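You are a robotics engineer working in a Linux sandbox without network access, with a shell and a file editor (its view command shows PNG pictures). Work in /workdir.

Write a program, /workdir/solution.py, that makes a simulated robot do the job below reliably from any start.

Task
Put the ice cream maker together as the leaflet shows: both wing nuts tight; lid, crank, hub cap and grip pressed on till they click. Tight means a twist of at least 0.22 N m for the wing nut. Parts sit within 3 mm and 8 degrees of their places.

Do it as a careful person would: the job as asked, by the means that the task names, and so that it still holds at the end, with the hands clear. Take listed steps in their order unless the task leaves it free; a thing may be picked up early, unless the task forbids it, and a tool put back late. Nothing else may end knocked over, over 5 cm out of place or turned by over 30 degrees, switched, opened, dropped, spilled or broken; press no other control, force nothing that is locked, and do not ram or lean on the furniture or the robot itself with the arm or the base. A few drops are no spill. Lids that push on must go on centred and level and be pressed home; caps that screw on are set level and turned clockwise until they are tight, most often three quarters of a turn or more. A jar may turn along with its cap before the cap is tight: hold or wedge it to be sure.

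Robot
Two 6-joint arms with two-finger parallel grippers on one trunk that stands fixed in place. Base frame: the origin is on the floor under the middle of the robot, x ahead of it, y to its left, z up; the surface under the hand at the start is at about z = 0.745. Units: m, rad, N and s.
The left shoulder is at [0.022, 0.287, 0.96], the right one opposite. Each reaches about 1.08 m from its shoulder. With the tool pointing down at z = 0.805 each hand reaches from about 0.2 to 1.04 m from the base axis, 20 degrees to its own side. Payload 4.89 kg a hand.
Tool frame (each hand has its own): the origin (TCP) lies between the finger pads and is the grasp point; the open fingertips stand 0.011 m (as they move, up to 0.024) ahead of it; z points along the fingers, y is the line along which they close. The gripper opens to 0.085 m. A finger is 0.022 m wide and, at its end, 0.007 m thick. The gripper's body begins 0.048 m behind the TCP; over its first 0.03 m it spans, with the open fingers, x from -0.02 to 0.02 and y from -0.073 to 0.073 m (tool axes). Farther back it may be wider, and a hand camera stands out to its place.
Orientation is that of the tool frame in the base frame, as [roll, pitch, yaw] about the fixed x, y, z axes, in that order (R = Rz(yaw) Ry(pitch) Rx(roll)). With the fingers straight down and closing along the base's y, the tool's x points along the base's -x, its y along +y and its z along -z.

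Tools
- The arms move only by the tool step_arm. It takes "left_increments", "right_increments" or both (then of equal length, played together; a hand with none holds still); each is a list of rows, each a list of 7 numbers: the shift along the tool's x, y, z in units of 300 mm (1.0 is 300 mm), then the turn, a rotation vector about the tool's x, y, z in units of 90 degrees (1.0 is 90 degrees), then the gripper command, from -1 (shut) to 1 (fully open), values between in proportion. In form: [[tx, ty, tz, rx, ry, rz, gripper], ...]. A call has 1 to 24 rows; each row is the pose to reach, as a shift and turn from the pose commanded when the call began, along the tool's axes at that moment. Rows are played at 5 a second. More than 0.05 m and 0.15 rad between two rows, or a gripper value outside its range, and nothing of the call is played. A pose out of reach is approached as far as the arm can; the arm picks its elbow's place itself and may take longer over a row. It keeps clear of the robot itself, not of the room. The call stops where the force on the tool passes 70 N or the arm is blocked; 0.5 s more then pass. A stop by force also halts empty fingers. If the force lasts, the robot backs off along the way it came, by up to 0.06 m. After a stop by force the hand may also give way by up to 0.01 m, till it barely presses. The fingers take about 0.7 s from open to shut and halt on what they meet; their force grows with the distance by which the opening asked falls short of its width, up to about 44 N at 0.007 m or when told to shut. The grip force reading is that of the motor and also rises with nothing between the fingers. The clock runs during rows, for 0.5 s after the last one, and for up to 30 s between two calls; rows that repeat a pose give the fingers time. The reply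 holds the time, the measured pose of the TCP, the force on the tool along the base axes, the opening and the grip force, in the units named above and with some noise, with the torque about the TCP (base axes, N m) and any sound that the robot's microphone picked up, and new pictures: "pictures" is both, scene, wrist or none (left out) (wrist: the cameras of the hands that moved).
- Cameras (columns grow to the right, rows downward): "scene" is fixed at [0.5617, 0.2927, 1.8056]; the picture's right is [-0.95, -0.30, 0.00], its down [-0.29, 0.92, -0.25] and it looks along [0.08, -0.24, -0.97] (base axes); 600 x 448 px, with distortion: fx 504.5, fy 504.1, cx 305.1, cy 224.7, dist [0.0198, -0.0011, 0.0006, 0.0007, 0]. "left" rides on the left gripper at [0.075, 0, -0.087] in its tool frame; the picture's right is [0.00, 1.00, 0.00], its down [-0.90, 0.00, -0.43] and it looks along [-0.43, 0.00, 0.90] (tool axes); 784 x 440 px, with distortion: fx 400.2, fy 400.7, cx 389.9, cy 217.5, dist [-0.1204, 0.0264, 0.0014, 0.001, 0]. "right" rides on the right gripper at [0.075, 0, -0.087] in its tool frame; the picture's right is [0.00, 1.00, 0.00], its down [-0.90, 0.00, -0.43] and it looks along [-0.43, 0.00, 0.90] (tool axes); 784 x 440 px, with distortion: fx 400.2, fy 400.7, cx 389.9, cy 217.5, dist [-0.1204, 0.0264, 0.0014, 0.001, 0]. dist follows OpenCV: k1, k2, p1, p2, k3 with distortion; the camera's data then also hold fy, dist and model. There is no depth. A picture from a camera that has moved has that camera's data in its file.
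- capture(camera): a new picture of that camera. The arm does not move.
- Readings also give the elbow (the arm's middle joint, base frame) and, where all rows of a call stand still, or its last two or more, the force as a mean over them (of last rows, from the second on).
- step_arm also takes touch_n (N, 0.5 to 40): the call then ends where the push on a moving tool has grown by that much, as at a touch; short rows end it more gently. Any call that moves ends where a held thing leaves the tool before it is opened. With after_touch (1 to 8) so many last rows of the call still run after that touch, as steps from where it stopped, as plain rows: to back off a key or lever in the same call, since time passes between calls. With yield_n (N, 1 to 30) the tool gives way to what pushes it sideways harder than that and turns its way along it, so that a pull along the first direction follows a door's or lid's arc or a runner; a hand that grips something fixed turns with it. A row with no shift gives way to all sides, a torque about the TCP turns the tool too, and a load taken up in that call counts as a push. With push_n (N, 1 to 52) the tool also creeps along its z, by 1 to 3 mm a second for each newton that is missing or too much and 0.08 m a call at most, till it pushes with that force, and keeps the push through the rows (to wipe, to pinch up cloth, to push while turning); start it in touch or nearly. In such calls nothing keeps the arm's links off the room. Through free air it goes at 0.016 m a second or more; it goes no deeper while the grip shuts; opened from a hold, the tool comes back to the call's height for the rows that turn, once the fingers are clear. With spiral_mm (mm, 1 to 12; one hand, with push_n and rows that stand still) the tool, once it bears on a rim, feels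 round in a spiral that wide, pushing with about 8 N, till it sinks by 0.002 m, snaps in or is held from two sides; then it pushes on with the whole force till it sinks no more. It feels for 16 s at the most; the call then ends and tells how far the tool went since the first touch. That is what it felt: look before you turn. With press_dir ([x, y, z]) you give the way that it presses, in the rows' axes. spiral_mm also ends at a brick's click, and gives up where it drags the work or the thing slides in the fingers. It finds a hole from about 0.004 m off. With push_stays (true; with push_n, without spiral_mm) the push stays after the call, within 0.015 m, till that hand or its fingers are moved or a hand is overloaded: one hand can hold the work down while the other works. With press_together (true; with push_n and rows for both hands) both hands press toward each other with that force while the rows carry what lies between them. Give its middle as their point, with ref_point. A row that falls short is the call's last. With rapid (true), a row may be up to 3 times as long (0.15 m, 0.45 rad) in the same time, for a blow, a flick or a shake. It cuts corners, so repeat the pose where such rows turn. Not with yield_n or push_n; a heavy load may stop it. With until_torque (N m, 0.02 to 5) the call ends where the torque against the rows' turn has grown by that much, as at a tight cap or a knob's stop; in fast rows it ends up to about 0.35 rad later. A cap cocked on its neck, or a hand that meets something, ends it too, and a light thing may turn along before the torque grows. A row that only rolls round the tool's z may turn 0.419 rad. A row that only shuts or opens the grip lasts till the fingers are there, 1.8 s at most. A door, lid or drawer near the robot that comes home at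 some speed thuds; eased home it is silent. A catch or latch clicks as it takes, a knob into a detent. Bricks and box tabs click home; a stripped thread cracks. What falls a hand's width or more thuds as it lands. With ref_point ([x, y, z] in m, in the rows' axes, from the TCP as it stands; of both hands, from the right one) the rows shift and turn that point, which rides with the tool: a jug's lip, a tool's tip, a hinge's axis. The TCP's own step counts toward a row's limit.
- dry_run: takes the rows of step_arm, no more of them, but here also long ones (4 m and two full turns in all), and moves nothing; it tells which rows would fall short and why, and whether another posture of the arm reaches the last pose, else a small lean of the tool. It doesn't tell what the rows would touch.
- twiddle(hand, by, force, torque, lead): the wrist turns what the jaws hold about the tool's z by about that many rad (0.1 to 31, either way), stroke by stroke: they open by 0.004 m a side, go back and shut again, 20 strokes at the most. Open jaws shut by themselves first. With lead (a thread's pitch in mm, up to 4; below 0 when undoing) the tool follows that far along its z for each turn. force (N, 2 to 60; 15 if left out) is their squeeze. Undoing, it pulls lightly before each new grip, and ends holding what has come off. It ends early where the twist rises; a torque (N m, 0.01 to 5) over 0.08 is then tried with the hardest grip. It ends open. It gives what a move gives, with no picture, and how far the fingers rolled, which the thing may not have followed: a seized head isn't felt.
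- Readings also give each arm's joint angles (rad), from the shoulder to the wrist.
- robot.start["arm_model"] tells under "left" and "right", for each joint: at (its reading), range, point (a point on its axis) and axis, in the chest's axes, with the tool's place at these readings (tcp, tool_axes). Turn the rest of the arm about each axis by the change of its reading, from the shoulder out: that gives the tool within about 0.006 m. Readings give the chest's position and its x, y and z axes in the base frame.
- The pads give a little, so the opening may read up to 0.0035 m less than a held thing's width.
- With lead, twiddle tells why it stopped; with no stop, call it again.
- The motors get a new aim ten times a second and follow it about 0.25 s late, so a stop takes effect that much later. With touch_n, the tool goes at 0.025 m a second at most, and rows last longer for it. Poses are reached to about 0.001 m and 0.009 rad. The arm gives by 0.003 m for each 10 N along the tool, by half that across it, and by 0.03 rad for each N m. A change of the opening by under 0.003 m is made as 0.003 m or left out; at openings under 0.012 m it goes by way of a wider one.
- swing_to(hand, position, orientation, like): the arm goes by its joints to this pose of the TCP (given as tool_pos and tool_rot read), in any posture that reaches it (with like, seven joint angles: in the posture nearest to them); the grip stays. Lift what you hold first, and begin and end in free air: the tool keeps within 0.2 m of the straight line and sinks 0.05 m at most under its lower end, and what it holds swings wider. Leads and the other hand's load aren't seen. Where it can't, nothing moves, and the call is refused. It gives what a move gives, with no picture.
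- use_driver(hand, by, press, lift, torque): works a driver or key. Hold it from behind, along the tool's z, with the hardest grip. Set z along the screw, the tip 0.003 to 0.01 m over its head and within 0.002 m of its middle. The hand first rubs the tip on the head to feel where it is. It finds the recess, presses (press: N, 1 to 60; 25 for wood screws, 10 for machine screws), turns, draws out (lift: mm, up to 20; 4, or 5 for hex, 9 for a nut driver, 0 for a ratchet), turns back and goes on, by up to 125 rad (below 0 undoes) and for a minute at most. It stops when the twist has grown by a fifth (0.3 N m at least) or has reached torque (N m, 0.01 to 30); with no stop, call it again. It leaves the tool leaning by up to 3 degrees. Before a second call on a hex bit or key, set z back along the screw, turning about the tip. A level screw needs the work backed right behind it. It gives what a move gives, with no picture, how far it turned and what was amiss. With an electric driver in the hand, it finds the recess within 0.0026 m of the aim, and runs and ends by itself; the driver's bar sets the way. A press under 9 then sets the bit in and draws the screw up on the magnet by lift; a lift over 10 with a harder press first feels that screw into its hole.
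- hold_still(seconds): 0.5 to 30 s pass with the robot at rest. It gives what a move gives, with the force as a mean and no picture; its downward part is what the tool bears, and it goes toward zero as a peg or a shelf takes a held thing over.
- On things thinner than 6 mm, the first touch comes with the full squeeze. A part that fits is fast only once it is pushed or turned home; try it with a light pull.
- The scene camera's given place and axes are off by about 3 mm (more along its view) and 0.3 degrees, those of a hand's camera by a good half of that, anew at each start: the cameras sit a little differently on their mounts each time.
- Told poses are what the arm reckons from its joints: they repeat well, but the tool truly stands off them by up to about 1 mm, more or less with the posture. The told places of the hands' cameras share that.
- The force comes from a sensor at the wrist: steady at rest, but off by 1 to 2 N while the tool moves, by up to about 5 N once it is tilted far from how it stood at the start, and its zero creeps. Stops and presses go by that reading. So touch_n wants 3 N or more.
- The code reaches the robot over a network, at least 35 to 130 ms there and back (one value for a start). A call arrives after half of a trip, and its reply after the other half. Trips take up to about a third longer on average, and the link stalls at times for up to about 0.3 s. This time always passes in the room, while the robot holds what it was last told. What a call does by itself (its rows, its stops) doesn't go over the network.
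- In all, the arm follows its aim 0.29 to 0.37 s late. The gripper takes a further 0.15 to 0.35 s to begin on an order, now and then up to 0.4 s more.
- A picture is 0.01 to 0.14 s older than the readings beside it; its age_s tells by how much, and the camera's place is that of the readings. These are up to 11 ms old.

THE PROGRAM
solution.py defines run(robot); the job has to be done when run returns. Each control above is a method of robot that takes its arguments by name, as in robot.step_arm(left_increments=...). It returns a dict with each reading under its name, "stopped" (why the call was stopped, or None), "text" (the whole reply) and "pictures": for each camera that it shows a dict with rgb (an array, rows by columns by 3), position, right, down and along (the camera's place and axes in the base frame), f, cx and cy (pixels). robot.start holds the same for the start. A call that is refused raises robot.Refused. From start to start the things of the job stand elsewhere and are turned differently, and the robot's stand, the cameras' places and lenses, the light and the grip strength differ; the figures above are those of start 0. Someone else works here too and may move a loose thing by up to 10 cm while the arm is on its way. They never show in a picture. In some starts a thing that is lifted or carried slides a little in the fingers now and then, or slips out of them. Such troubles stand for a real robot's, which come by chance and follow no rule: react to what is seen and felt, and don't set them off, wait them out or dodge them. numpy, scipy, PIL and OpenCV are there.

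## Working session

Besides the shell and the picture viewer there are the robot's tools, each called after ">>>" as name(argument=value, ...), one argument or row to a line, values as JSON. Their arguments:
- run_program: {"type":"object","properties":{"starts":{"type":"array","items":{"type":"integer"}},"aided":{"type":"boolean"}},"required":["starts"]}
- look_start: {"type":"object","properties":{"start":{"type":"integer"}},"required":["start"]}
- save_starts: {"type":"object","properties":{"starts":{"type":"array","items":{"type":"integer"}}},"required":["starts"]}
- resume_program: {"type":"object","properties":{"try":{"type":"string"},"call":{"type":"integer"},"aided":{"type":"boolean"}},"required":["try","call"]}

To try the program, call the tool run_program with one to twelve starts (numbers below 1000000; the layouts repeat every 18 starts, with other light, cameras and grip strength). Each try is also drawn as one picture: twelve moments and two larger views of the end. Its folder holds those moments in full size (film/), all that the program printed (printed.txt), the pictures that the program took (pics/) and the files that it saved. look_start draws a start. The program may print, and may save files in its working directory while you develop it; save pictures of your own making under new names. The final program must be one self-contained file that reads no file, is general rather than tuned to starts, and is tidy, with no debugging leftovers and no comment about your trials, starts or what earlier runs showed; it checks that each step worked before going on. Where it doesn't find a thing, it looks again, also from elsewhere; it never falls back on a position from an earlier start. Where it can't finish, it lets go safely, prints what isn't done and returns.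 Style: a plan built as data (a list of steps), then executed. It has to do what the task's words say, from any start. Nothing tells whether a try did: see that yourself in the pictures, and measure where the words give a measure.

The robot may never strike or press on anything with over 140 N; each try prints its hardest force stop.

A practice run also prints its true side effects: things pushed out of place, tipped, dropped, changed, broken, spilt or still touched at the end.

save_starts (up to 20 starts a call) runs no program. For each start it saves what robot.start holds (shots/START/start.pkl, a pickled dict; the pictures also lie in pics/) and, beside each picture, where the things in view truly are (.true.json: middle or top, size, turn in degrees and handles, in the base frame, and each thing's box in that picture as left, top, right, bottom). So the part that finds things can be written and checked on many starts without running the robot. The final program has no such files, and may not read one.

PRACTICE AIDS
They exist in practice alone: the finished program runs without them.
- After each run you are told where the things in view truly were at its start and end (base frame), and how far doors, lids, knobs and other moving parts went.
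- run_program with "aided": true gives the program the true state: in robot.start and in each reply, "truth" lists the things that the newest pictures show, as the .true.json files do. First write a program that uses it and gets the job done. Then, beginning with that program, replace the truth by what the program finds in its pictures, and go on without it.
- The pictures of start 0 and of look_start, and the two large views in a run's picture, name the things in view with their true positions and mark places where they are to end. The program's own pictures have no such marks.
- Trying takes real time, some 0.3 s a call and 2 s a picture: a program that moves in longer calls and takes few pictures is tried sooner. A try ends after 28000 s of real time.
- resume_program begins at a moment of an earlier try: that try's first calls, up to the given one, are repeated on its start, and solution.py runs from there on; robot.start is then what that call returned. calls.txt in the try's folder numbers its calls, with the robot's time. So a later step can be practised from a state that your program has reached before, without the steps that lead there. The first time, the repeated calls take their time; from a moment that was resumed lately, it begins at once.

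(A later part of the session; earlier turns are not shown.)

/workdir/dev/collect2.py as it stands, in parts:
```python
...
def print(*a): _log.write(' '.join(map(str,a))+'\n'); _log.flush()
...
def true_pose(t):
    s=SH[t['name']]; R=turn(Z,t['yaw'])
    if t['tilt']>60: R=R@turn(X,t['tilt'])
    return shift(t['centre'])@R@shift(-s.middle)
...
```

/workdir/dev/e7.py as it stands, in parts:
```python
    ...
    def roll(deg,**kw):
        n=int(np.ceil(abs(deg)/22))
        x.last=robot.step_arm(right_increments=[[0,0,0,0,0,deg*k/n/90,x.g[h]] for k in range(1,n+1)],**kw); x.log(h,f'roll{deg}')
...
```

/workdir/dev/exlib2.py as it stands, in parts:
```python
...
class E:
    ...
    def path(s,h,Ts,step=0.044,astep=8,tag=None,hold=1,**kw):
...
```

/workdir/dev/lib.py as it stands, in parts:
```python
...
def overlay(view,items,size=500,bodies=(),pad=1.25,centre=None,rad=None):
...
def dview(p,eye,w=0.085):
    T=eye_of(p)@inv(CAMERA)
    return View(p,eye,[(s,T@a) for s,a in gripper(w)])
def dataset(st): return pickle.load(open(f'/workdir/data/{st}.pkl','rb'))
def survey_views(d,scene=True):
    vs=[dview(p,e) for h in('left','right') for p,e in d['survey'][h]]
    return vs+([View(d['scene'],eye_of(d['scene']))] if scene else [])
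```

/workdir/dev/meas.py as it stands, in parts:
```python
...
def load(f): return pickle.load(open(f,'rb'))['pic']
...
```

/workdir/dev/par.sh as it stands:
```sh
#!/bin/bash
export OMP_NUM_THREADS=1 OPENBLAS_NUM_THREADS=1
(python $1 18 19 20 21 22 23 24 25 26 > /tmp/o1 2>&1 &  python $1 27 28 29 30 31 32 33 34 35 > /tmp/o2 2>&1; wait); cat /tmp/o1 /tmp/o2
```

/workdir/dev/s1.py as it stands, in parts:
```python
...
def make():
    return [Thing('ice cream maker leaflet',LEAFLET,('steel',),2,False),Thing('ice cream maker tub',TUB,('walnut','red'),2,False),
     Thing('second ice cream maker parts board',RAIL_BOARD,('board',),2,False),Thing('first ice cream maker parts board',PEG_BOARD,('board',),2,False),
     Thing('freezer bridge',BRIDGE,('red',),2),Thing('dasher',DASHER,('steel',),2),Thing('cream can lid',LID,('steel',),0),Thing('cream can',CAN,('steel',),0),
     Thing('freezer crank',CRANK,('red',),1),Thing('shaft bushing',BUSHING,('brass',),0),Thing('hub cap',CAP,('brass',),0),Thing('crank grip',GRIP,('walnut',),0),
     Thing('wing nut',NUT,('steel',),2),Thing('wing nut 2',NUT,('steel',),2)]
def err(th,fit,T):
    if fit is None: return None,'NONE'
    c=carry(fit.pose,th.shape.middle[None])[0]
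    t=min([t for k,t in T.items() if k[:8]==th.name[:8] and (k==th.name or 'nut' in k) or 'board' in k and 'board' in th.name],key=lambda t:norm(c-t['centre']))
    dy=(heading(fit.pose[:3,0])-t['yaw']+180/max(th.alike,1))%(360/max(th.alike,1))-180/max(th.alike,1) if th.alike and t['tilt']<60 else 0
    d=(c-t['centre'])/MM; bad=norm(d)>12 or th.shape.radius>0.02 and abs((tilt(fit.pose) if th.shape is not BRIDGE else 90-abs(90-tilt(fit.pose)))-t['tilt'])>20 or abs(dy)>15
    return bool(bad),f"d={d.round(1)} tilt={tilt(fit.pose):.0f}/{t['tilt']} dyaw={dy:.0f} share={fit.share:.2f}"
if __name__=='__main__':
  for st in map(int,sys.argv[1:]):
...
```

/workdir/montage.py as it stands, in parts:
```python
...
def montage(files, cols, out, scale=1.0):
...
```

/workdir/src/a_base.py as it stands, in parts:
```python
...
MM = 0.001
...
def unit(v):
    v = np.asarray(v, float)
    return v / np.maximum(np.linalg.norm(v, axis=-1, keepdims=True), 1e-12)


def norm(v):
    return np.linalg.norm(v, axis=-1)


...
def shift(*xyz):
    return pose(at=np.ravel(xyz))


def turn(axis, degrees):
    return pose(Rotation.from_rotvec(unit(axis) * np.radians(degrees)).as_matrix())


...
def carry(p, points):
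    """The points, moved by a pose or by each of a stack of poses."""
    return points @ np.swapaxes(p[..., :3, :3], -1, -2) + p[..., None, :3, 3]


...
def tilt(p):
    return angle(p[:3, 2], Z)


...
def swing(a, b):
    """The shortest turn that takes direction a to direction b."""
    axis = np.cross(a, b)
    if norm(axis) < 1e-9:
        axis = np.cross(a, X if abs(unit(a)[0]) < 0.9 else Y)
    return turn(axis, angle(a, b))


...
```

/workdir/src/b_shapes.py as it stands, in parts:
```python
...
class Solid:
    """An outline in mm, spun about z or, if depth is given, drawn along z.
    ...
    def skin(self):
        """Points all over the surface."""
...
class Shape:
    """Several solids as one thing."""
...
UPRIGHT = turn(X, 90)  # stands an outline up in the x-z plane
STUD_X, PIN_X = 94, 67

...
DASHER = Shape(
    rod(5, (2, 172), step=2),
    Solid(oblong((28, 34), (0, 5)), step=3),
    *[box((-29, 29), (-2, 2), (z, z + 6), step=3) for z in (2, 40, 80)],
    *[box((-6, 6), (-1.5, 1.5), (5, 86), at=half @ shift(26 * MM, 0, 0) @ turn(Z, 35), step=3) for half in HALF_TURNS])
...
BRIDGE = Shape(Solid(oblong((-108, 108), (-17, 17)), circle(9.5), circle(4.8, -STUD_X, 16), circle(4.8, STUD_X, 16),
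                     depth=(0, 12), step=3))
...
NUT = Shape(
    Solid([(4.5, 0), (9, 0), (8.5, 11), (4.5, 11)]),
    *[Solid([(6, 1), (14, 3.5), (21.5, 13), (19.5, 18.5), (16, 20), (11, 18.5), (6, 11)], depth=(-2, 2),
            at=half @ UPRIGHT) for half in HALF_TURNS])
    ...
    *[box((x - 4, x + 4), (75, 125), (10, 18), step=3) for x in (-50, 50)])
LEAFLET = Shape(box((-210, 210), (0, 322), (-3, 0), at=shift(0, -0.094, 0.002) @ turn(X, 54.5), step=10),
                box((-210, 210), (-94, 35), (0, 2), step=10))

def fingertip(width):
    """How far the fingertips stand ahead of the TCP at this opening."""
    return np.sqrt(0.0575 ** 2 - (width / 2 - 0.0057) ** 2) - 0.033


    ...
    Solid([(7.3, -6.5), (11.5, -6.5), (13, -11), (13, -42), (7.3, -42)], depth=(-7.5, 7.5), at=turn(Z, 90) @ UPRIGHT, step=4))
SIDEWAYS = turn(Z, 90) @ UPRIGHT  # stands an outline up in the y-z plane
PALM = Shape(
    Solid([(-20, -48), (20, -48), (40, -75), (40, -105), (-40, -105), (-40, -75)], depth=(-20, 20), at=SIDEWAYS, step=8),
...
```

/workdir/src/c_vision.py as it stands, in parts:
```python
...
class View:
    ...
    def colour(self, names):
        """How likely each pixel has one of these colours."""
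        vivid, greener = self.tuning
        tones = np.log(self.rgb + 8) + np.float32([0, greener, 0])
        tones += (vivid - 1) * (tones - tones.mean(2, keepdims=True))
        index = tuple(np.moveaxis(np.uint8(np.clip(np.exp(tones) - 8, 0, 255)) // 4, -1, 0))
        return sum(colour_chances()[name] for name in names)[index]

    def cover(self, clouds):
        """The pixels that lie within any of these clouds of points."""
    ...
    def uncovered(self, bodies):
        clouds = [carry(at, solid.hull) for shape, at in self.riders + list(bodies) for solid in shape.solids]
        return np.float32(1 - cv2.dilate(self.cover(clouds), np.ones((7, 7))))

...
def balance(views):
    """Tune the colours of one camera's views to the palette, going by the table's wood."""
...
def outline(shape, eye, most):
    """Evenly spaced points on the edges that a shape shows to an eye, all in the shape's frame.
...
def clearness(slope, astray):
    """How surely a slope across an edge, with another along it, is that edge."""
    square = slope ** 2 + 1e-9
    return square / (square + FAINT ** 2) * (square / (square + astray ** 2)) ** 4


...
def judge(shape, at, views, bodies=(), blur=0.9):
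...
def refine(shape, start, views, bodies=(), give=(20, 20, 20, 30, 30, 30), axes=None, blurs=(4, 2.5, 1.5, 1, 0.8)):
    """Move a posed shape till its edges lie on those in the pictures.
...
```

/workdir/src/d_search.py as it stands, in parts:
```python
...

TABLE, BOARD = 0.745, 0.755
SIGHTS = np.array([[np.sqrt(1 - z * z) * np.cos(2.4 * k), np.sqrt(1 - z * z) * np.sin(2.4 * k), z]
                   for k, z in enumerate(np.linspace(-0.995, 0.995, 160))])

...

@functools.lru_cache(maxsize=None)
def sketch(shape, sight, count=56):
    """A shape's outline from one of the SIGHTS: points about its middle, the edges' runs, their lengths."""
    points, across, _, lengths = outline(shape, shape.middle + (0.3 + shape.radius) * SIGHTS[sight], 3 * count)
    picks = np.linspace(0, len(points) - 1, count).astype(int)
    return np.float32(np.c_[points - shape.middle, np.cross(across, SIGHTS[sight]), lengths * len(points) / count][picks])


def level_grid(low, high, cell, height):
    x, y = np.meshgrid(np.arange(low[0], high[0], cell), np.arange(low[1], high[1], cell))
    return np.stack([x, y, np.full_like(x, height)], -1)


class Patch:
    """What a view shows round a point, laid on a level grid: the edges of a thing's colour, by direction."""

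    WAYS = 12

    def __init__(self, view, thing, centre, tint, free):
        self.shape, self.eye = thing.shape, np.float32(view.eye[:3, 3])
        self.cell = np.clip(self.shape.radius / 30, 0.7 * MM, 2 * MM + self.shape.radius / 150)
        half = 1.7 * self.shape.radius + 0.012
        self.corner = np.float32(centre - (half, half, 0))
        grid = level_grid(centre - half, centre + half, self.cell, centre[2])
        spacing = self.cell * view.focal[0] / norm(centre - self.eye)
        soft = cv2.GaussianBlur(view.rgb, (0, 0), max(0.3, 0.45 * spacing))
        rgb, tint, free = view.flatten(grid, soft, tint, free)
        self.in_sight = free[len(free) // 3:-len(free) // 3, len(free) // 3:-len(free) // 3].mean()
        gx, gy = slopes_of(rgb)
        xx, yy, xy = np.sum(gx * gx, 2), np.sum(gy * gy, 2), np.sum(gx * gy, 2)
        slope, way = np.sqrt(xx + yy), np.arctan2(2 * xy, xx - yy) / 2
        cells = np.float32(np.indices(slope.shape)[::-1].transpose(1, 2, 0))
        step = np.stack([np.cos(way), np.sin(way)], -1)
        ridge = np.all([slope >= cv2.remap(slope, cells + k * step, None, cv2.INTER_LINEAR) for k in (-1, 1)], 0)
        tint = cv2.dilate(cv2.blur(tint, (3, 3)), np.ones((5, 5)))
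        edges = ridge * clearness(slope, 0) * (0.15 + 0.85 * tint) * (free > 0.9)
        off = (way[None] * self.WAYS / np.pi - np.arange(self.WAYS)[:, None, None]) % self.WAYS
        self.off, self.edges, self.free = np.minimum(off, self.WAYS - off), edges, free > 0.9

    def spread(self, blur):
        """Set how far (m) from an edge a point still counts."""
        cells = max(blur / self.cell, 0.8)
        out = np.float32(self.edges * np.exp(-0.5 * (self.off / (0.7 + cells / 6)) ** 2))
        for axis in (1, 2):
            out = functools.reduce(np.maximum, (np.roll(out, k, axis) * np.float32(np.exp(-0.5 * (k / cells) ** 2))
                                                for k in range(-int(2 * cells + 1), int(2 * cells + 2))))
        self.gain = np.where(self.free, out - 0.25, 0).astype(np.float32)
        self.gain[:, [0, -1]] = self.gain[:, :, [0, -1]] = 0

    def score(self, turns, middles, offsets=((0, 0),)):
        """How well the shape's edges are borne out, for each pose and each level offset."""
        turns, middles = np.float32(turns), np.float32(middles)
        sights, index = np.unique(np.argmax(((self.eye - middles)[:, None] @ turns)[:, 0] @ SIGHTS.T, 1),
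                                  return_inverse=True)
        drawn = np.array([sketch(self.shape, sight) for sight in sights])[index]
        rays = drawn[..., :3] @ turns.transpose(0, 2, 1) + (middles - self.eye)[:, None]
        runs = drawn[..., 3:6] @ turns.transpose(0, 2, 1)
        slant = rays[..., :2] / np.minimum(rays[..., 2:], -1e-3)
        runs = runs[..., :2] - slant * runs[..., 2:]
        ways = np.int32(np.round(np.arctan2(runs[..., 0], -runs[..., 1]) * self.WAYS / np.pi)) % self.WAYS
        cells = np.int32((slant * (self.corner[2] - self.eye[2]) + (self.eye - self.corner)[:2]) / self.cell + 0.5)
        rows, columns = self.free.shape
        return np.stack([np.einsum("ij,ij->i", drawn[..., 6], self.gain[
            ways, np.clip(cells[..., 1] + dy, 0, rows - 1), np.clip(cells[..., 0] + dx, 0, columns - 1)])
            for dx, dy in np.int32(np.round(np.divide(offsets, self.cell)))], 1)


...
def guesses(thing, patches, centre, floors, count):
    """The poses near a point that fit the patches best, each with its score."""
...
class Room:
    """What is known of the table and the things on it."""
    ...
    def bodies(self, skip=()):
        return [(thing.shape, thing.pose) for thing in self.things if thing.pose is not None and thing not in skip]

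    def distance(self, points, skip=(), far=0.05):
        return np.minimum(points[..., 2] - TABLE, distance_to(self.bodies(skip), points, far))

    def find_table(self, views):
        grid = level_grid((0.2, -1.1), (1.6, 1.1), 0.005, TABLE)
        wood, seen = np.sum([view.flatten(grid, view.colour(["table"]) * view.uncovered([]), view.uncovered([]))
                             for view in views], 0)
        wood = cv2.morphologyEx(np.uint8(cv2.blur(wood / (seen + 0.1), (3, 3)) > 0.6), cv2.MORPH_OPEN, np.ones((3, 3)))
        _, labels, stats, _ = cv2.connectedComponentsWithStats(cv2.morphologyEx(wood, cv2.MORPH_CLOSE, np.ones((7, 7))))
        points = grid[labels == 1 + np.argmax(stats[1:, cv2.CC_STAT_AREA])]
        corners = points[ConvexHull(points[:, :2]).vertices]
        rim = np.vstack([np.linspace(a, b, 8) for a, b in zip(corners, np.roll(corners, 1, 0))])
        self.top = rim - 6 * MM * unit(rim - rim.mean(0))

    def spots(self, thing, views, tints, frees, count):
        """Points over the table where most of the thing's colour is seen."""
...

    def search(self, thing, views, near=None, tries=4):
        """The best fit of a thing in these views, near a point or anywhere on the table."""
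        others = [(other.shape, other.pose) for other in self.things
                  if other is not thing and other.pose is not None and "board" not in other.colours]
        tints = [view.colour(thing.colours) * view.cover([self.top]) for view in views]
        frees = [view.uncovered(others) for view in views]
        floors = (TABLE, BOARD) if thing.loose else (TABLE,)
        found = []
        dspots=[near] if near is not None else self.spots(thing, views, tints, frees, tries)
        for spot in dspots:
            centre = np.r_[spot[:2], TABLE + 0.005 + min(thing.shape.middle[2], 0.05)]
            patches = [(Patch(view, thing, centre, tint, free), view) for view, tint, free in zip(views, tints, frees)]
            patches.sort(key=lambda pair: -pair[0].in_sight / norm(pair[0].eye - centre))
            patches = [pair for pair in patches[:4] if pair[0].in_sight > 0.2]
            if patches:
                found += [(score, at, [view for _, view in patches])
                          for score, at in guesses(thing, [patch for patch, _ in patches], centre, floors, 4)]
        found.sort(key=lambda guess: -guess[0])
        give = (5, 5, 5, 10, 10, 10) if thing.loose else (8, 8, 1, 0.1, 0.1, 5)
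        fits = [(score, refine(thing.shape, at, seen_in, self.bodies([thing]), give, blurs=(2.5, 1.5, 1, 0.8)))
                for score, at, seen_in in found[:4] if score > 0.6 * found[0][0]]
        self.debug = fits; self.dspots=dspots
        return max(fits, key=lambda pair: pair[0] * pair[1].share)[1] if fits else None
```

```bash
cd /workdir; for s in $(seq 36 53); do mv runs/01[45]_start$s/data.pkl data/$s.pkl; done; rm -rf runs/01[1-5]_start*/pics; python - <<'E'
s=open('src/d_search.py').read()
a=s.index('@functools.lru_cache(maxsize=None)\ndef sketch'); b=s.index('def level_grid')
s=s[:a]+'''@functools.lru_cache(maxsize=None)
def sketch(shape, sight):
    """A shape from one of the SIGHTS: points about its middle, with a run and a weight each.

    The first EDGE_POINTS lie on its outline, the rest on its faces.
    """
    eye = shape.middle + (0.3 + shape.radius) * SIGHTS[sight]
    points, across, _, lengths = outline(shape, eye, 3 * EDGE_POINTS)
    edges = np.c_[points - shape.middle, np.cross(across, SIGHTS[sight]), lengths * len(points) / EDGE_POINTS]
    edges = edges[np.linspace(0, len(edges) - 1, EDGE_POINTS).astype(int)]
    flat = carry(swing(SIGHTS[sight], Z), shape.skin)[:, :2]
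    cells = np.unique(np.int32((flat - flat.min(0)) / shape.radius * 12) @ (1, 100), return_inverse=True)[1]
    order = np.lexsort((-shape.skin @ SIGHTS[sight], cells))
    front = order[np.r_[True, np.diff(cells[order]) > 0]]
    faces = np.zeros((FACE_POINTS, 7))
    faces[:, :3] = shape.skin[np.random.default_rng(0).permutation(front)[np.arange(FACE_POINTS) % len(front)]] - shape.middle
    faces[:, 6] = len(front) * shape.radius / 120 / FACE_POINTS
    return np.float32(np.vstack([edges, faces]))


'''+s[b:]
s=s.replace("TABLE, BOARD = 0.745, 0.755\n","TABLE, BOARD = 0.745, 0.755\nEDGE_POINTS, FACE_POINTS = 56, 24\n")
s=s.replace('''        tint = cv2.dilate(cv2.blur(tint, (3, 3)), np.ones((5, 5)))
        edges = ridge * clearness(slope, 0) * (0.15 + 0.85 * tint) * (free > 0.9)
''','''        self.tint, self.free = cv2.blur(tint, (3, 3)), free > 0.9
        self.edges = ridge * clearness(slope, 0) * (0.25 + 0.75 * cv2.dilate(self.tint, np.ones((5, 5)))) * self.free
''').replace("        self.off, self.edges, self.free = np.minimum(off, self.WAYS - off), edges, free > 0.9","        self.off = np.minimum(off, self.WAYS - off)")
s=s.replace("self.gain = np.where(self.free, out - 0.25, 0).astype(np.float32)","self.gain = np.float32(self.free * np.vstack([out - 0.22, self.tint[None] - 0.3]))")
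s=s.replace('''        cells = np.int32((slant''','''        ways[:, EDGE_POINTS:] = self.WAYS
        cells = np.int32((slant''')
a=s.index('    def search(')
s=s[:a]+'''    def fits_in(self, thing, at):
        """Whether a thing could lie so: on the table, and not inside another."""
        points = carry(at, thing.shape.skin[::len(thing.shape.skin) // 200 + 1])
        middle = tuple(np.float32(points.mean(0)[:2]))
        sunk = self.distance(points, [thing]) < -3 * MM - 0.03 * thing.shape.radius
        return cv2.pointPolygonTest(np.float32(self.top[:, :2]), middle, False) > 0 and sunk.mean() < 0.08

    def search(self, thing, views, near=None, tries=3):
        """The best fit of a thing in these views, near a point or anywhere on the table, and its score."""
        others = [(other.shape, other.pose) for other in self.things
                  if other is not thing and other.pose is not None and "board" not in other.colours]
        tints = [view.colour(thing.colours) * view.cover([self.top]) for view in views]
        frees = [view.uncovered(others) for view in views]
        floors = (TABLE, BOARD) if thing.loose else (TABLE,)
        found = []
        dspots=[near] if near is not None else self.spots(thing, views, tints, frees, tries)
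        for spot in dspots:
            centre = np.r_[spot[:2], TABLE + 0.005 + thing.shape.middle[2] * 0.8]
            patches = [Patch(view, thing, centre, tint, free) for view, tint, free in zip(views, tints, frees)]
            patches.sort(key=lambda patch: -patch.in_sight / norm(patch.eye - centre))
            patches = [patch for patch in patches[:4] if patch.in_sight > 0.2]
            if patches:
                found += [(score, at, [patch.view for patch in patches])
                          for score, at in guesses(thing, patches, centre, floors, 4) if self.fits_in(thing, at)]
        found.sort(key=lambda guess: -guess[0])
        give = (5, 5, 5, 10, 10, 10) if thing.loose else (8, 8, 1, 0.1, 0.1, 5)
        fits = [(score, refine(thing.shape, at, seen_in, self.bodies([thing]), give, blurs=(2.5, 1.5, 1, 0.8)))
                for score, at, seen_in in found[:4] if score > 0.6 * found[0][0]]
        thing.debug = fits; thing.dspots=dspots
        return max(fits, key=lambda pair: pair[0] * pair[1].share, default=(0, None))

    def survey(self, groups, views):
        """Find the things of each group; of those that look alike, the plainest is taken first."""
        for group in groups:
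            missing = [thing for thing in group if thing.pose is None]
            while missing:
                results = [self.search(thing, views) for thing in missing]
                best = np.argmax([score for score, _ in results])
                thing, fit = missing.pop(best), results[best][1]
                thing.fit = fit
                if fit:
                    thing.pose = fit.pose
'''
s=s.replace("self.shape, self.eye = thing.shape,","self.view, self.shape, self.eye = view, thing.shape,")
s=s.replace("(3, 3)) > 0.6), cv2.MORPH_OPEN","(3, 3)) > 0.5), cv2.MORPH_OPEN").replace("np.ones((7, 7))))\n        points","np.ones((13, 13))))\n        points")
s=s.replace('''        self.in_sight = free[len(free) // 3:-len(free) // 3, len(free) // 3:-len(free) // 3].mean()
''','''        self.in_sight = free[len(free) // 3:-len(free) // 3, len(free) // 3:-len(free) // 3].mean()
''')
open('src/d_search.py','w').write(s)
s=open('dev/s1.py').read()
a=s.index("if __name__")
s=s[:a]+'''def survey(st):
    d=dataset(st); vs=survey_views(d); n=len(vs)//2; balance(vs[:n]); balance(vs[n:2*n]); balance(vs[2*n:])
    room=Room(make()); room.find_table(vs); T=room.things
    room.survey([T[:1]],vs); room.survey([T[1:2],T[2:3],T[3:4],[T[4],T[8]],T[5:8],T[9:11],T[11:12],T[12:13],T[13:]],vs[:-1])
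    return d,vs,room
if __name__=='__main__':
  for st in map(int,sys.argv[1:]):
    st+=18*(st<36); t0=time.time(); d,vs,room=survey(st)
    print(st,f'{time.time()-t0:.0f}s',' '.join(f'{th.fit.share:.2f}'[2:] if th.fit else '--' for th in room.things),'|',' '.join(str(int(1000*max([s for s,f in th.debug]+[0]))) for th in room.things))
    for th in room.things:
        bad,txt=err(th,th.fit,d['truth'])
        if bad is not False: print('  ',th.name[-12:],txt,[int(s*1000) for s,f in th.debug],'spot',[int(norm((p-d['truth'][th.name]['centre'])[:2])*1000) for p in th.dspots])
    pickle.dump({th.name:th.pose for th in room.things},open(f'/tmp/poses{st}.pkl','wb'))
'''
open('dev/s1.py','w').write(s)
E
time dev/par.sh dev/s1.py
```

```text
36 39s 35 58 63 66 73 20 62 64 53 67 66 70 54 45 | 247 481 540 490 322 41 238 116 96 69 39 58 37 32
   aker leaflet d=[  73.2 -146.2   -0.9] tilt=0/0 dyaw=-4 share=0.35 [247, 164] spot [18, 299, 270]
   dasher d=[284.2 -93.2 -37.1] tilt=55/0 dyaw=-13 share=0.20 [41, 40, 38, 34] spot [313, 276, 218]
37 31s 53 62 64 69 71 46 59 58 65 71 91 64 49 45 | 175 406 460 486 285 157 200 115 98 55 55 68 37 34
38 31s 50 58 50 59 54 50 62 60 50 64 59 54 30 45 | 192 445 388 410 264 129 240 134 84 76 23 33 25 19
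   wing nut d=[448.7 444.7  -6.9] tilt=73/0 dyaw=27 share=0.30 [25, 25, 22, 22] spot [55, 637, 401]
39 33s 43 60 53 56 59 48 68 60 54 70 68 60 41 43 | 135 377 354 384 348 135 245 160 77 89 40 43 23 15
   wing nut d=[ 0.6  1.6 -9.7] tilt=169/0 dyaw=-1 share=0.41 [23, 22, 20, 19] spot [57, 1, 480]
40 30s 42 58 60 69 65 48 65 61 54 65 84 58 41 38 | 284 406 460 486 302 261 244 105 105 65 39 53 43 30
   wing nut 2 d=[-1.8 -2.3 -9.4] tilt=174/0 dyaw=19 share=0.38 [30, 27, 26, 25] spot [122, 564, 569]
41 29s 46 58 63 71 63 50 71 64 56 68 52 66 47 47 | 344 395 541 492 304 244 235 141 119 68 41 73 45 29
42 30s 41 58 67 73 73 52 64 58 62 65 90 59 49 24 | 218 434 568 563 286 194 247 158 114 64 49 73 16 15
   wing nut 2 d=[312.7 428.4  17.9] tilt=72/128 dyaw=0 share=0.24 [15, 12, 12, 12] spot [697, 684, 684]
43 29s 38 49 59 62 66 47 68 60 55 50 73 59 31 31 | 257 374 440 417 279 167 221 95 91 63 36 45 24 19
   wing nut d=[436.   16.2  -9.6] tilt=61/0 dyaw=-1 share=0.31 [24, 23, 23, 22] spot [444, 598, 2]
   wing nut 2 d=[423.2 434.4  -9.7] tilt=61/0 dyaw=56 share=0.31 [19, 16, 16, 16] spot [716, 116, 1]
44 31s 42 52 62 65 66 43 60 61 50 64 53 63 49 30 | 201 395 592 495 260 111 209 122 93 60 44 60 25 22
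   wing nut 2 d=[446.   69.9  -4.1] tilt=59/0 dyaw=-7 share=0.30 [22, 22, 21, 21] spot [655, 448, 636]
45 36s 47 60 73 73 81 45 62 63 55 68 92 72 50 56 | 277 419 618 570 368 202 218 130 98 64 62 73 34 50
46 33s 58 53 65 75 73 51 63 59 56 68 60 65 49 52 | 222 378 485 493 275 278 259 145 71 67 54 64 26 45
47 32s 48 60 58 59 68 46 66 59 49 57 70 64 44 40 | 88 470 597 509 279 131 227 96 75 75 34 50 27 25
48 33s 53 59 65 73 75 53 64 66 59 60 65 70 54 46 | 301 394 469 491 372 225 267 143 118 66 31 59 40 32
49 29s 37 52 77 82 68 47 65 65 61 63 87 71 44 28 | 216 376 644 601 319 185 240 114 105 74 44 49 44 19
   wing nut 2 d=[441.9 452.8   0.3] tilt=65/42 dyaw=-71 share=0.28 [19, 18, 17, 17] spot [730, 711, 720]
50 27s 43 64 61 63 76 36 64 62 46 66 89 71 51 36 | 257 440 456 416 336 119 211 118 93 74 50 60 29 25
   dasher d=[323.1  42.3 -60. ] tilt=77/0 dyaw=53 share=0.36 [119, 113, 104, 97] spot [179, 402, 360]
51 32s 53 63 56 62 63 53 63 64 50 70 65 55 21 51 | 127 434 301 318 274 177 170 120 99 86 50 59 13 25
   wing nut d=[370.3 470.2  -8.6] tilt=79/0 dyaw=-72 share=0.21 [13, 12, 11, 9] spot [600, 585, 440]
52 30s 58 58 44 52 59 53 62 66 48 49 67 60 24 33 | 226 390 410 433 233 178 235 163 68 36 33 55 21 20
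   wing nut d=[342.4 -88.8 -10.7] tilt=73/0 dyaw=-89 share=0.24 [21, 21, 20, 20] spot [350, 329, 1]
53 33s 69 65 64 72 75 40 55 58 63 61 85 72 49 27 | 360 393 502 492 324 117 187 84 112 76 39 54 33 21
   wing nut 2 d=[346.2 397.1   0.2] tilt=57/21 dyaw=-83 share=0.27 [21, 20, 20, 19] spot [701, 175, 681]
real	4m44.844s
user	9m19.436s
sys	0m4.157s
```

```bash
cd /workdir; cat > /tmp/p.py <<'E'
import sys; sys.path.insert(0,'/workdir/dev')
from s1 import *
ims=[]
for st in (36,43,49):
    d=dataset(st); vs=survey_views(d); P=pickle.load(open(f'/tmp/poses{st}.pkl','rb'))
    t=d['truth']['ice cream maker leaflet']; a=shift(*t['centre'][:2],0.745)@turn(Z,t['yaw'])
    for k in (2,3,8,12):
        ims.append(overlay(vs[k],[(LEAFLET,a),(LEAFLET,P['ice cream maker leaflet']),(NUT,P['wing nut 2'])],380,pad=1.2))
montage(ims,4,'/workdir/v/a.png')
E
python /tmp/p.py
```

```text
(no output)
```

View /workdir/v/a.png

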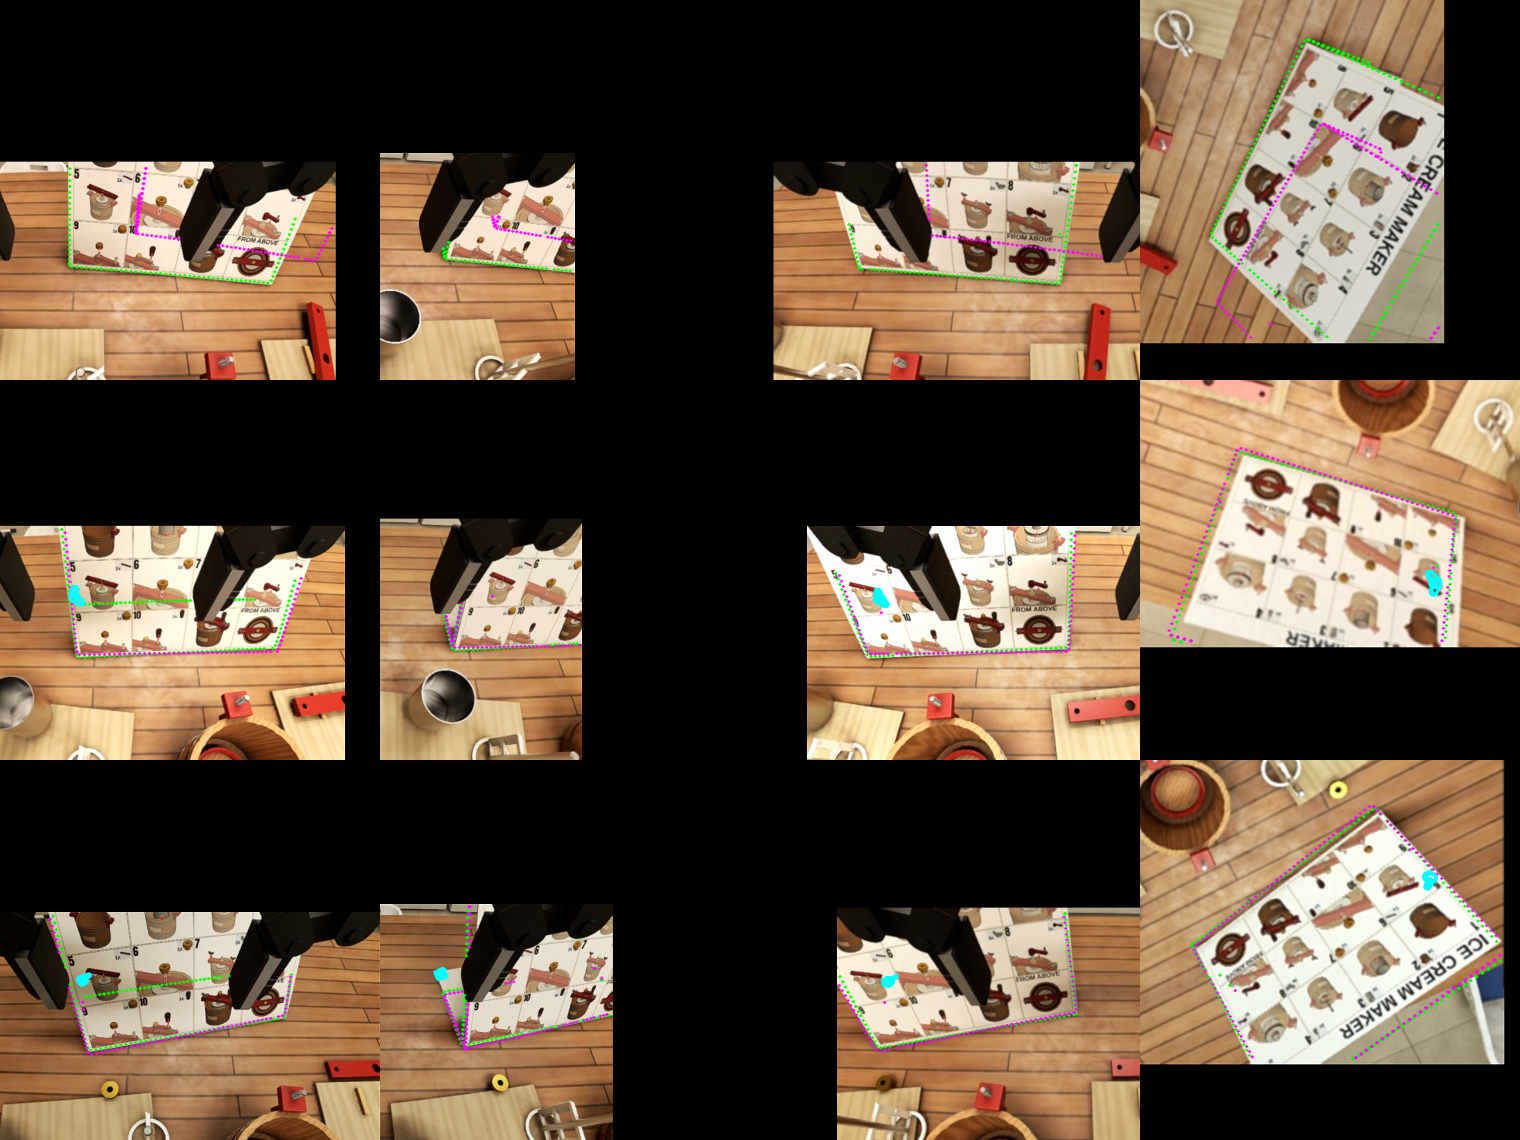

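```bash
cd /workdir; python - <<'E'
s=open('src/b_shapes.py').read()
a=s.index('LEAFLET ='); b=s.index('\n\ndef fingertip')
s=s[:a]+'LEAFLET = Shape(Solid([(-95, 0), (100, 0), (97, 265)], depth=(-210, 210), at=SIDEWAYS, step=10))\n'+s[b:]
s=s.replace("SIDEWAYS = turn(Z, 90) @ UPRIGHT  # stands an outline up in the y-z plane\n","")
s=s.replace("STUD_X, PIN_X =","SIDEWAYS = turn(Z, 90) @ UPRIGHT  # stands it up in the y-z plane\nSTUD_X, PIN_X =")
open('src/b_shapes.py','w').write(s)
s=open('src/d_search.py').read()
a=s.index('@functools.lru_cache(maxsize=None)\ndef sketch'); b=s.index('def level_grid')
s=s[:a]+'''@functools.lru_cache(maxsize=None)
def sketch(shape, sight):
    """A shape from one of the SIGHTS, as points about its middle with a run and a weight each.

    They lie on its edges, then on its faces, then in a ring just outside it.
    """
    toward = SIGHTS[sight]
    points, across, _, lengths = outline(shape, shape.middle + (0.3 + shape.radius) * toward, 3 * EDGE_POINTS)
    edges = np.c_[points, np.cross(across, toward), lengths * len(points) / EDGE_POINTS]
    plane = swing(Z, toward)[:3, :2]
    flat = shape.skin @ plane
    cells = np.int32((flat - flat.min(0)) / shape.radius * 12) @ (1, 100)
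    order = np.lexsort((-shape.skin @ toward, cells))
    front = np.random.default_rng(0).permutation(order[np.r_[True, np.diff(cells[order]) > 0]])
    faces = np.c_[shape.skin[front], np.zeros((len(front), 3)), np.full(len(front), len(front) * shape.radius / 120)]
    corners = shape.skin[ConvexHull(flat).vertices]
    runs = np.roll(corners, -1, 0) - corners
    summed = np.r_[0, np.cumsum(norm(runs @ plane))]
    marks = np.interp((np.arange(RING_POINTS) + 0.5) * summed[-1] / RING_POINTS, summed, np.arange(len(summed)))
    sides = marks.astype(int)
    ring = (corners[sides] + (marks - sides)[:, None] * runs[sides]
            + (0.08 * shape.radius + 3 * MM) * unit(np.cross(runs[sides], toward)))
    out = np.vstack([edges[np.linspace(0, len(edges) - 1, EDGE_POINTS).astype(int)],
                     faces[np.arange(FACE_POINTS) % len(faces)] / (1, 1, 1, 1, 1, 1, FACE_POINTS),
                     np.c_[ring, np.zeros((RING_POINTS, 3)), np.full(RING_POINTS, summed[-1] / RING_POINTS)]])
    out[:, :3] -= shape.middle
    return np.float32(out)


'''+s[b:]
s=s.replace("EDGE_POINTS, FACE_POINTS = 56, 24","EDGE_POINTS, FACE_POINTS, RING_POINTS = 56, 20, 16")
s=s.replace("self.tint[None] - 0.3]))","[self.tint - 0.3, np.minimum(0.4 - self.tint, 0)]]))")
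s=s.replace("        ways[:, EDGE_POINTS:] = self.WAYS\n","        ways[:, EDGE_POINTS:] = self.WAYS + np.repeat([0, 1], [FACE_POINTS, RING_POINTS])\n")
s=s.replace("return max(fits, key=lambda pair: pair[0] * pair[1].share, default=(0, None))","return max([(score * fit.share, fit) for score, fit in fits], key=lambda pair: pair[0], default=(0, None))")
open('src/d_search.py','w').write(s)
s=open('dev/s1.py').read()
s=s.replace("room.survey([T[:1]],vs); room.survey([T[1:2]","room.survey([T[:1],T[1:2]")
open('dev/s1.py','w').write(s)
E
time dev/par.sh dev/s1.py
```

```text
36 42s 46 58 63 66 73 49 62 64 53 68 88 70 54 46 | 162 455 546 492 324 147 230 123 96 67 38 58 37 32
37 37s 66 61 64 69 71 46 59 58 65 71 89 64 48 45 | 245 401 440 486 288 157 203 116 98 55 52 69 33 33
38 41s 63 58 50 59 54 50 62 60 50 64 58 54 45 33 | 151 420 388 413 264 129 235 141 81 75 24 36 15 11
39 43s 63 60 53 55 59 48 67 60 52 70 68 60 37 43 | 92 350 351 388 366 136 236 170 82 91 41 44 23 19
40 40s 62 58 60 69 65 49 65 61 54 65 84 59 42 39 | 345 383 458 474 312 278 242 106 111 64 38 55 41 28
41 38s 65 57 63 71 63 50 70 64 56 68 56 66 47 47 | 338 398 540 491 305 244 236 139 122 67 41 68 45 30
42 36s 63 59 67 72 73 52 64 57 62 65 89 60 49 45 | 248 428 548 566 274 193 245 159 113 64 48 60 18 17
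43 36s 55 49 59 62 66 47 69 62 55 51 73 58 40 37 | 230 364 437 405 281 162 219 108 91 63 37 42 16 15
44 35s 44 52 62 65 66 38 61 61 50 64 53 62 49 42 | 107 386 584 510 267 187 211 116 96 59 46 62 24 9
   aker leaflet d=[11.  -6.1  2.9] tilt=0/0 dyaw=-3 share=0.44 [107] spot [34, 244, 675]
   dasher d=[164.9 -44.5 -44.1] tilt=141/0 dyaw=-40 share=0.38 [187, 164, 161, 141] spot [9, 201, 195]
45 42s 65 59 73 73 81 46 62 62 55 68 92 73 56 50 | 214 382 627 591 369 228 227 133 97 62 58 68 50 37
46 37s 58 55 65 75 73 51 63 60 56 68 82 65 52 49 | 185 377 468 485 275 279 259 146 78 68 55 57 51 28
47 42s 65 60 58 58 68 47 66 60 48 57 70 65 44 40 | 207 463 593 521 313 133 208 112 72 75 36 51 27 25
48 43s 58 59 65 73 76 53 64 66 59 60 67 70 54 46 | 206 375 476 501 350 224 266 145 113 66 31 59 41 32
49 39s 54 52 77 82 68 47 65 61 61 64 87 71 44 30 | 259 355 609 603 330 185 238 111 108 78 45 51 43 6
50 34s 63 64 61 63 76 50 64 62 46 66 89 71 51 37 | 252 447 465 422 337 175 208 118 93 73 50 60 30 26
51 34s 57 63 56 62 62 53 63 64 50 70 84 56 51 49 | 110 424 304 326 272 180 178 127 99 86 45 60 26 18
52 42s 64 58 44 52 59 53 62 65 48 49 68 61 33 32 | 171 380 392 430 249 177 233 159 68 38 33 56 19 7
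53 38s 71 65 64 72 75 46 56 56 62 61 85 72 49 48 | 192 377 501 483 325 132 201 112 114 76 38 52 33 11
real	5m50.413s
user	11m26.916s
sys	0m5.354s
```

```bash
cd /workdir; python - <<'E'
s=open('src/c_vision.py').read()
s=s.replace('''        clouds = [carry(at, solid.hull) for shape, at in self.riders + list(bodies) for solid in shape.solids]
''','''        clouds = [carry(at, solid.hull + 0.08 * (shape.radius > 0.25) * (solid.hull - shape.middle))
                  for shape, at in self.riders + list(bodies) for solid in shape.solids]
''')
open('src/c_vision.py','w').write(s)
E
cat > dev/s2.py <<'E'
from s1 import *
out=[]
for st in map(int,sys.argv[1:]):
    d=dataset(st); sv=survey_views(d); balance(sv[:3]); balance(sv[3:6]); room=Room(make()); room.find_table(sv[:6])
    P=pickle.load(open(f'/tmp/poses{st+18}.pkl','rb')); line=[]; res={}
    for th in room.things: th.pose=P[th.name]
    if st==26: room.things[5].pose=true_pose(d['truth']['dasher'])
    for k,(h,l) in d['close'].items():
        vs=[dview(p,e) for p,e in l]
        for v in vs: v.tuning=sv[0 if h=='left' else 3].tuning
        t=d['truth'][k]
        th=min([x for x in room.things if x.name[:8]==k[:8] and (x.name==k or 'nut' in k)],key=lambda x:norm(x.middle-t['centre']))
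        t0=time.time(); merit,fit=room.search(th,vs,near=th.middle)
        if fit is None: print('   NONE',st,k); continue
        fit=refine(th.shape,fit.pose,vs,room.bodies([th]),give=(3,3,3,5,5,5),blurs=(1.5,1,0.8)) if th.loose else fit
        e=(carry(fit.pose,th.shape.middle[None])[0]-t['centre'])/MM; ti=tilt(fit.pose); ti=90-abs(90-ti) if th.shape is BRIDGE else ti
        line.append(f"{k.split()[-1][:4]}{fit.share*100:.0f}"); res[k]=fit.pose
        if norm(e)>2.2 or abs(ti-t['tilt'])>5: print('   ',st,k,e.round(1),f"tilt {ti:.0f}/{t['tilt']}",[(int(s*1000),int(f.share*100),int(tilt(f.pose))) for s,f in th.debug])
    print(st,' '.join(line)); pickle.dump(res,open(f'/tmp/close{st}.pkl','wb'))
E
time dev/par.sh dev/s2.py
```

```text
18 tub63 can66 dash52 bush65 lid54 brid70 nut50 252 cran46 cap79 grip53
19 tub64 can73 dash51 bush72 lid56 brid56 nut45 248 cran52 cap69 grip58
    20 dasher [-1.4 -5.3  0.7] tilt 4/0 [(98, 36, 4)]
    20 hub cap [ 0.3  3.6 -6. ] tilt 150/33 [(46, 37, 153), (45, 34, 140), (44, 37, 145), (40, 34, 109)]
20 tub65 can71 dash36 bush72 lid57 brid66 nut52 247 cran49 cap39 grip57
    21 freezer bridge [-1.   2.1 -1.5] tilt 21/21 [(368, 77, 21), (300, 77, 158), (296, 77, 158), (266, 37, 24)]
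    21 freezer crank [-0.5  1.8 -1.3] tilt 92/90 [(80, 47, 91), (76, 47, 93)]
    21 hub cap [ 0.3  1.2 -6.8] tilt 177/0 [(64, 50, 176), (54, 51, 176), (51, 51, 176), (50, 50, 176)]
21 tub62 can66 dash55 bush79 lid54 brid78 nut55 257 cran48 cap52 grip57
22 tub67 can70 dash53 bush76 lid56 brid58 nut55 248 cran49 cap84 grip57
    23 hub cap [-0.2 -0.5 -1. ] tilt 129/0 [(38, 29, 128)]
23 tub60 can61 dash52 bush71 lid61 brid57 nut48 257 cran52 cap30 grip60
24 tub60 can70 dash53 bush72 lid54 brid63 nut56 250 cran48 cap81 grip62
25 tub64 can65 dash54 bush68 lid52 brid63 nut58 248 cran53 cap81 grip54
    26 freezer bridge [-1.8  0.6  1.5] tilt 18/18 [(294, 65, 18), (270, 65, 161), (206, 41, 8), (199, 40, 40)]
26 tub59 can74 dash53 bush77 lid59 brid65 nut55 251 cran49 cap54 grip59
27 tub64 can58 dash30 bush77 lid55 brid75 nut50 247 cran45 cap69 grip53
   NONE 28 cream can lid
    28 crank grip [-0.2  2.  -2.2] tilt 93/87 [(77, 52, 92), (52, 46, 82), (51, 36, 99)]
28 tub69 can74 dash51 bush69 brid64 nut53 249 cran48 cap75 grip52
29 tub64 can73 dash48 bush69 lid60 brid64 nut53 252 cran49 cap73 grip59
    30 dasher [-4.   1.2 -0.5] tilt 2/0 [(183, 43, 2)]
30 tub61 can65 dash44 bush77 lid58 brid64 nut53 251 cran51 cap69 grip57
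    31 dasher [ 0.4 -4.4 -0. ] tilt 4/0 [(211, 33, 4), (160, 38, 5), (152, 36, 1), (136, 26, 11)]
31 tub60 can70 dash39 bush73 lid60 brid67 nut45 244 cran52 cap83 grip63
    32 dasher [-1.4  3.3  0.4] tilt 3/0 [(165, 37, 2), (126, 26, 8)]
32 tub58 can64 dash38 bush67 lid56 brid61 nut52 245 cran46 cap76 grip57
    33 freezer bridge [-1.2 -0.7  0.1] tilt 6/0 [(328, 57, 6), (303, 58, 174), (286, 58, 173), (271, 58, 5)]
33 tub66 can68 dash52 bush75 lid56 brid58 nut49 248 cran46 cap69 grip52
    34 freezer bridge [-0.8 -0.5  0.1] tilt 6/0 [(299, 63, 6), (298, 63, 173), (247, 63, 7), (245, 63, 172)]
34 tub61 can69 dash49 bush52 lid59 brid63 nut53 245 cran50 cap81 grip58
    35 crank grip [ 1.7  0.8 -1.7] tilt 82/86 [(77, 54, 81), (62, 48, 96), (53, 40, 100)]
35 tub63 can69 dash50 bush70 lid58 brid68 nut49 252 cran52 cap81 grip56
real	1m14.586s
user	2m25.401s
sys	0m0.725s
```

```bash
cd /workdir; cat > /tmp/p.py <<'E'
import sys; sys.path.insert(0,'/workdir/dev')
from s1 import *
ims=[]
for st,k in ((20,'dasher'),(23,'dasher'),(27,'dasher')):
    d=dataset(st); P=pickle.load(open(f'/tmp/close{st}.pkl','rb')); vs=[dview(p,e) for p,e in d['close'][k][1]]
    a=P[k] if st!=20 else refine(DASHER,true_pose(d['truth'][k]),vs,give=(1,1,1,.1,.1,2),blurs=(1.5,1,.8)).pose
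    print(judge(DASHER,a,vs).shares)
    for v in vs: ims.append(overlay(v,[(DASHER,a)],520,pad=0.95))
montage(ims,3,'/workdir/v/a.png')
E
python /tmp/p.py
```

```text
[np.float64(0.48042413414236873), np.float64(0.584547744062343), np.float64(0.5205340390105305)]
[np.float64(0.4623738382704153), np.float64(0.5815932824786119), np.float64(0.5130266743294748)]
[np.float64(0.24727954711524408), np.float64(0.32924408086621276), np.float64(0.32771903145686865)]
```

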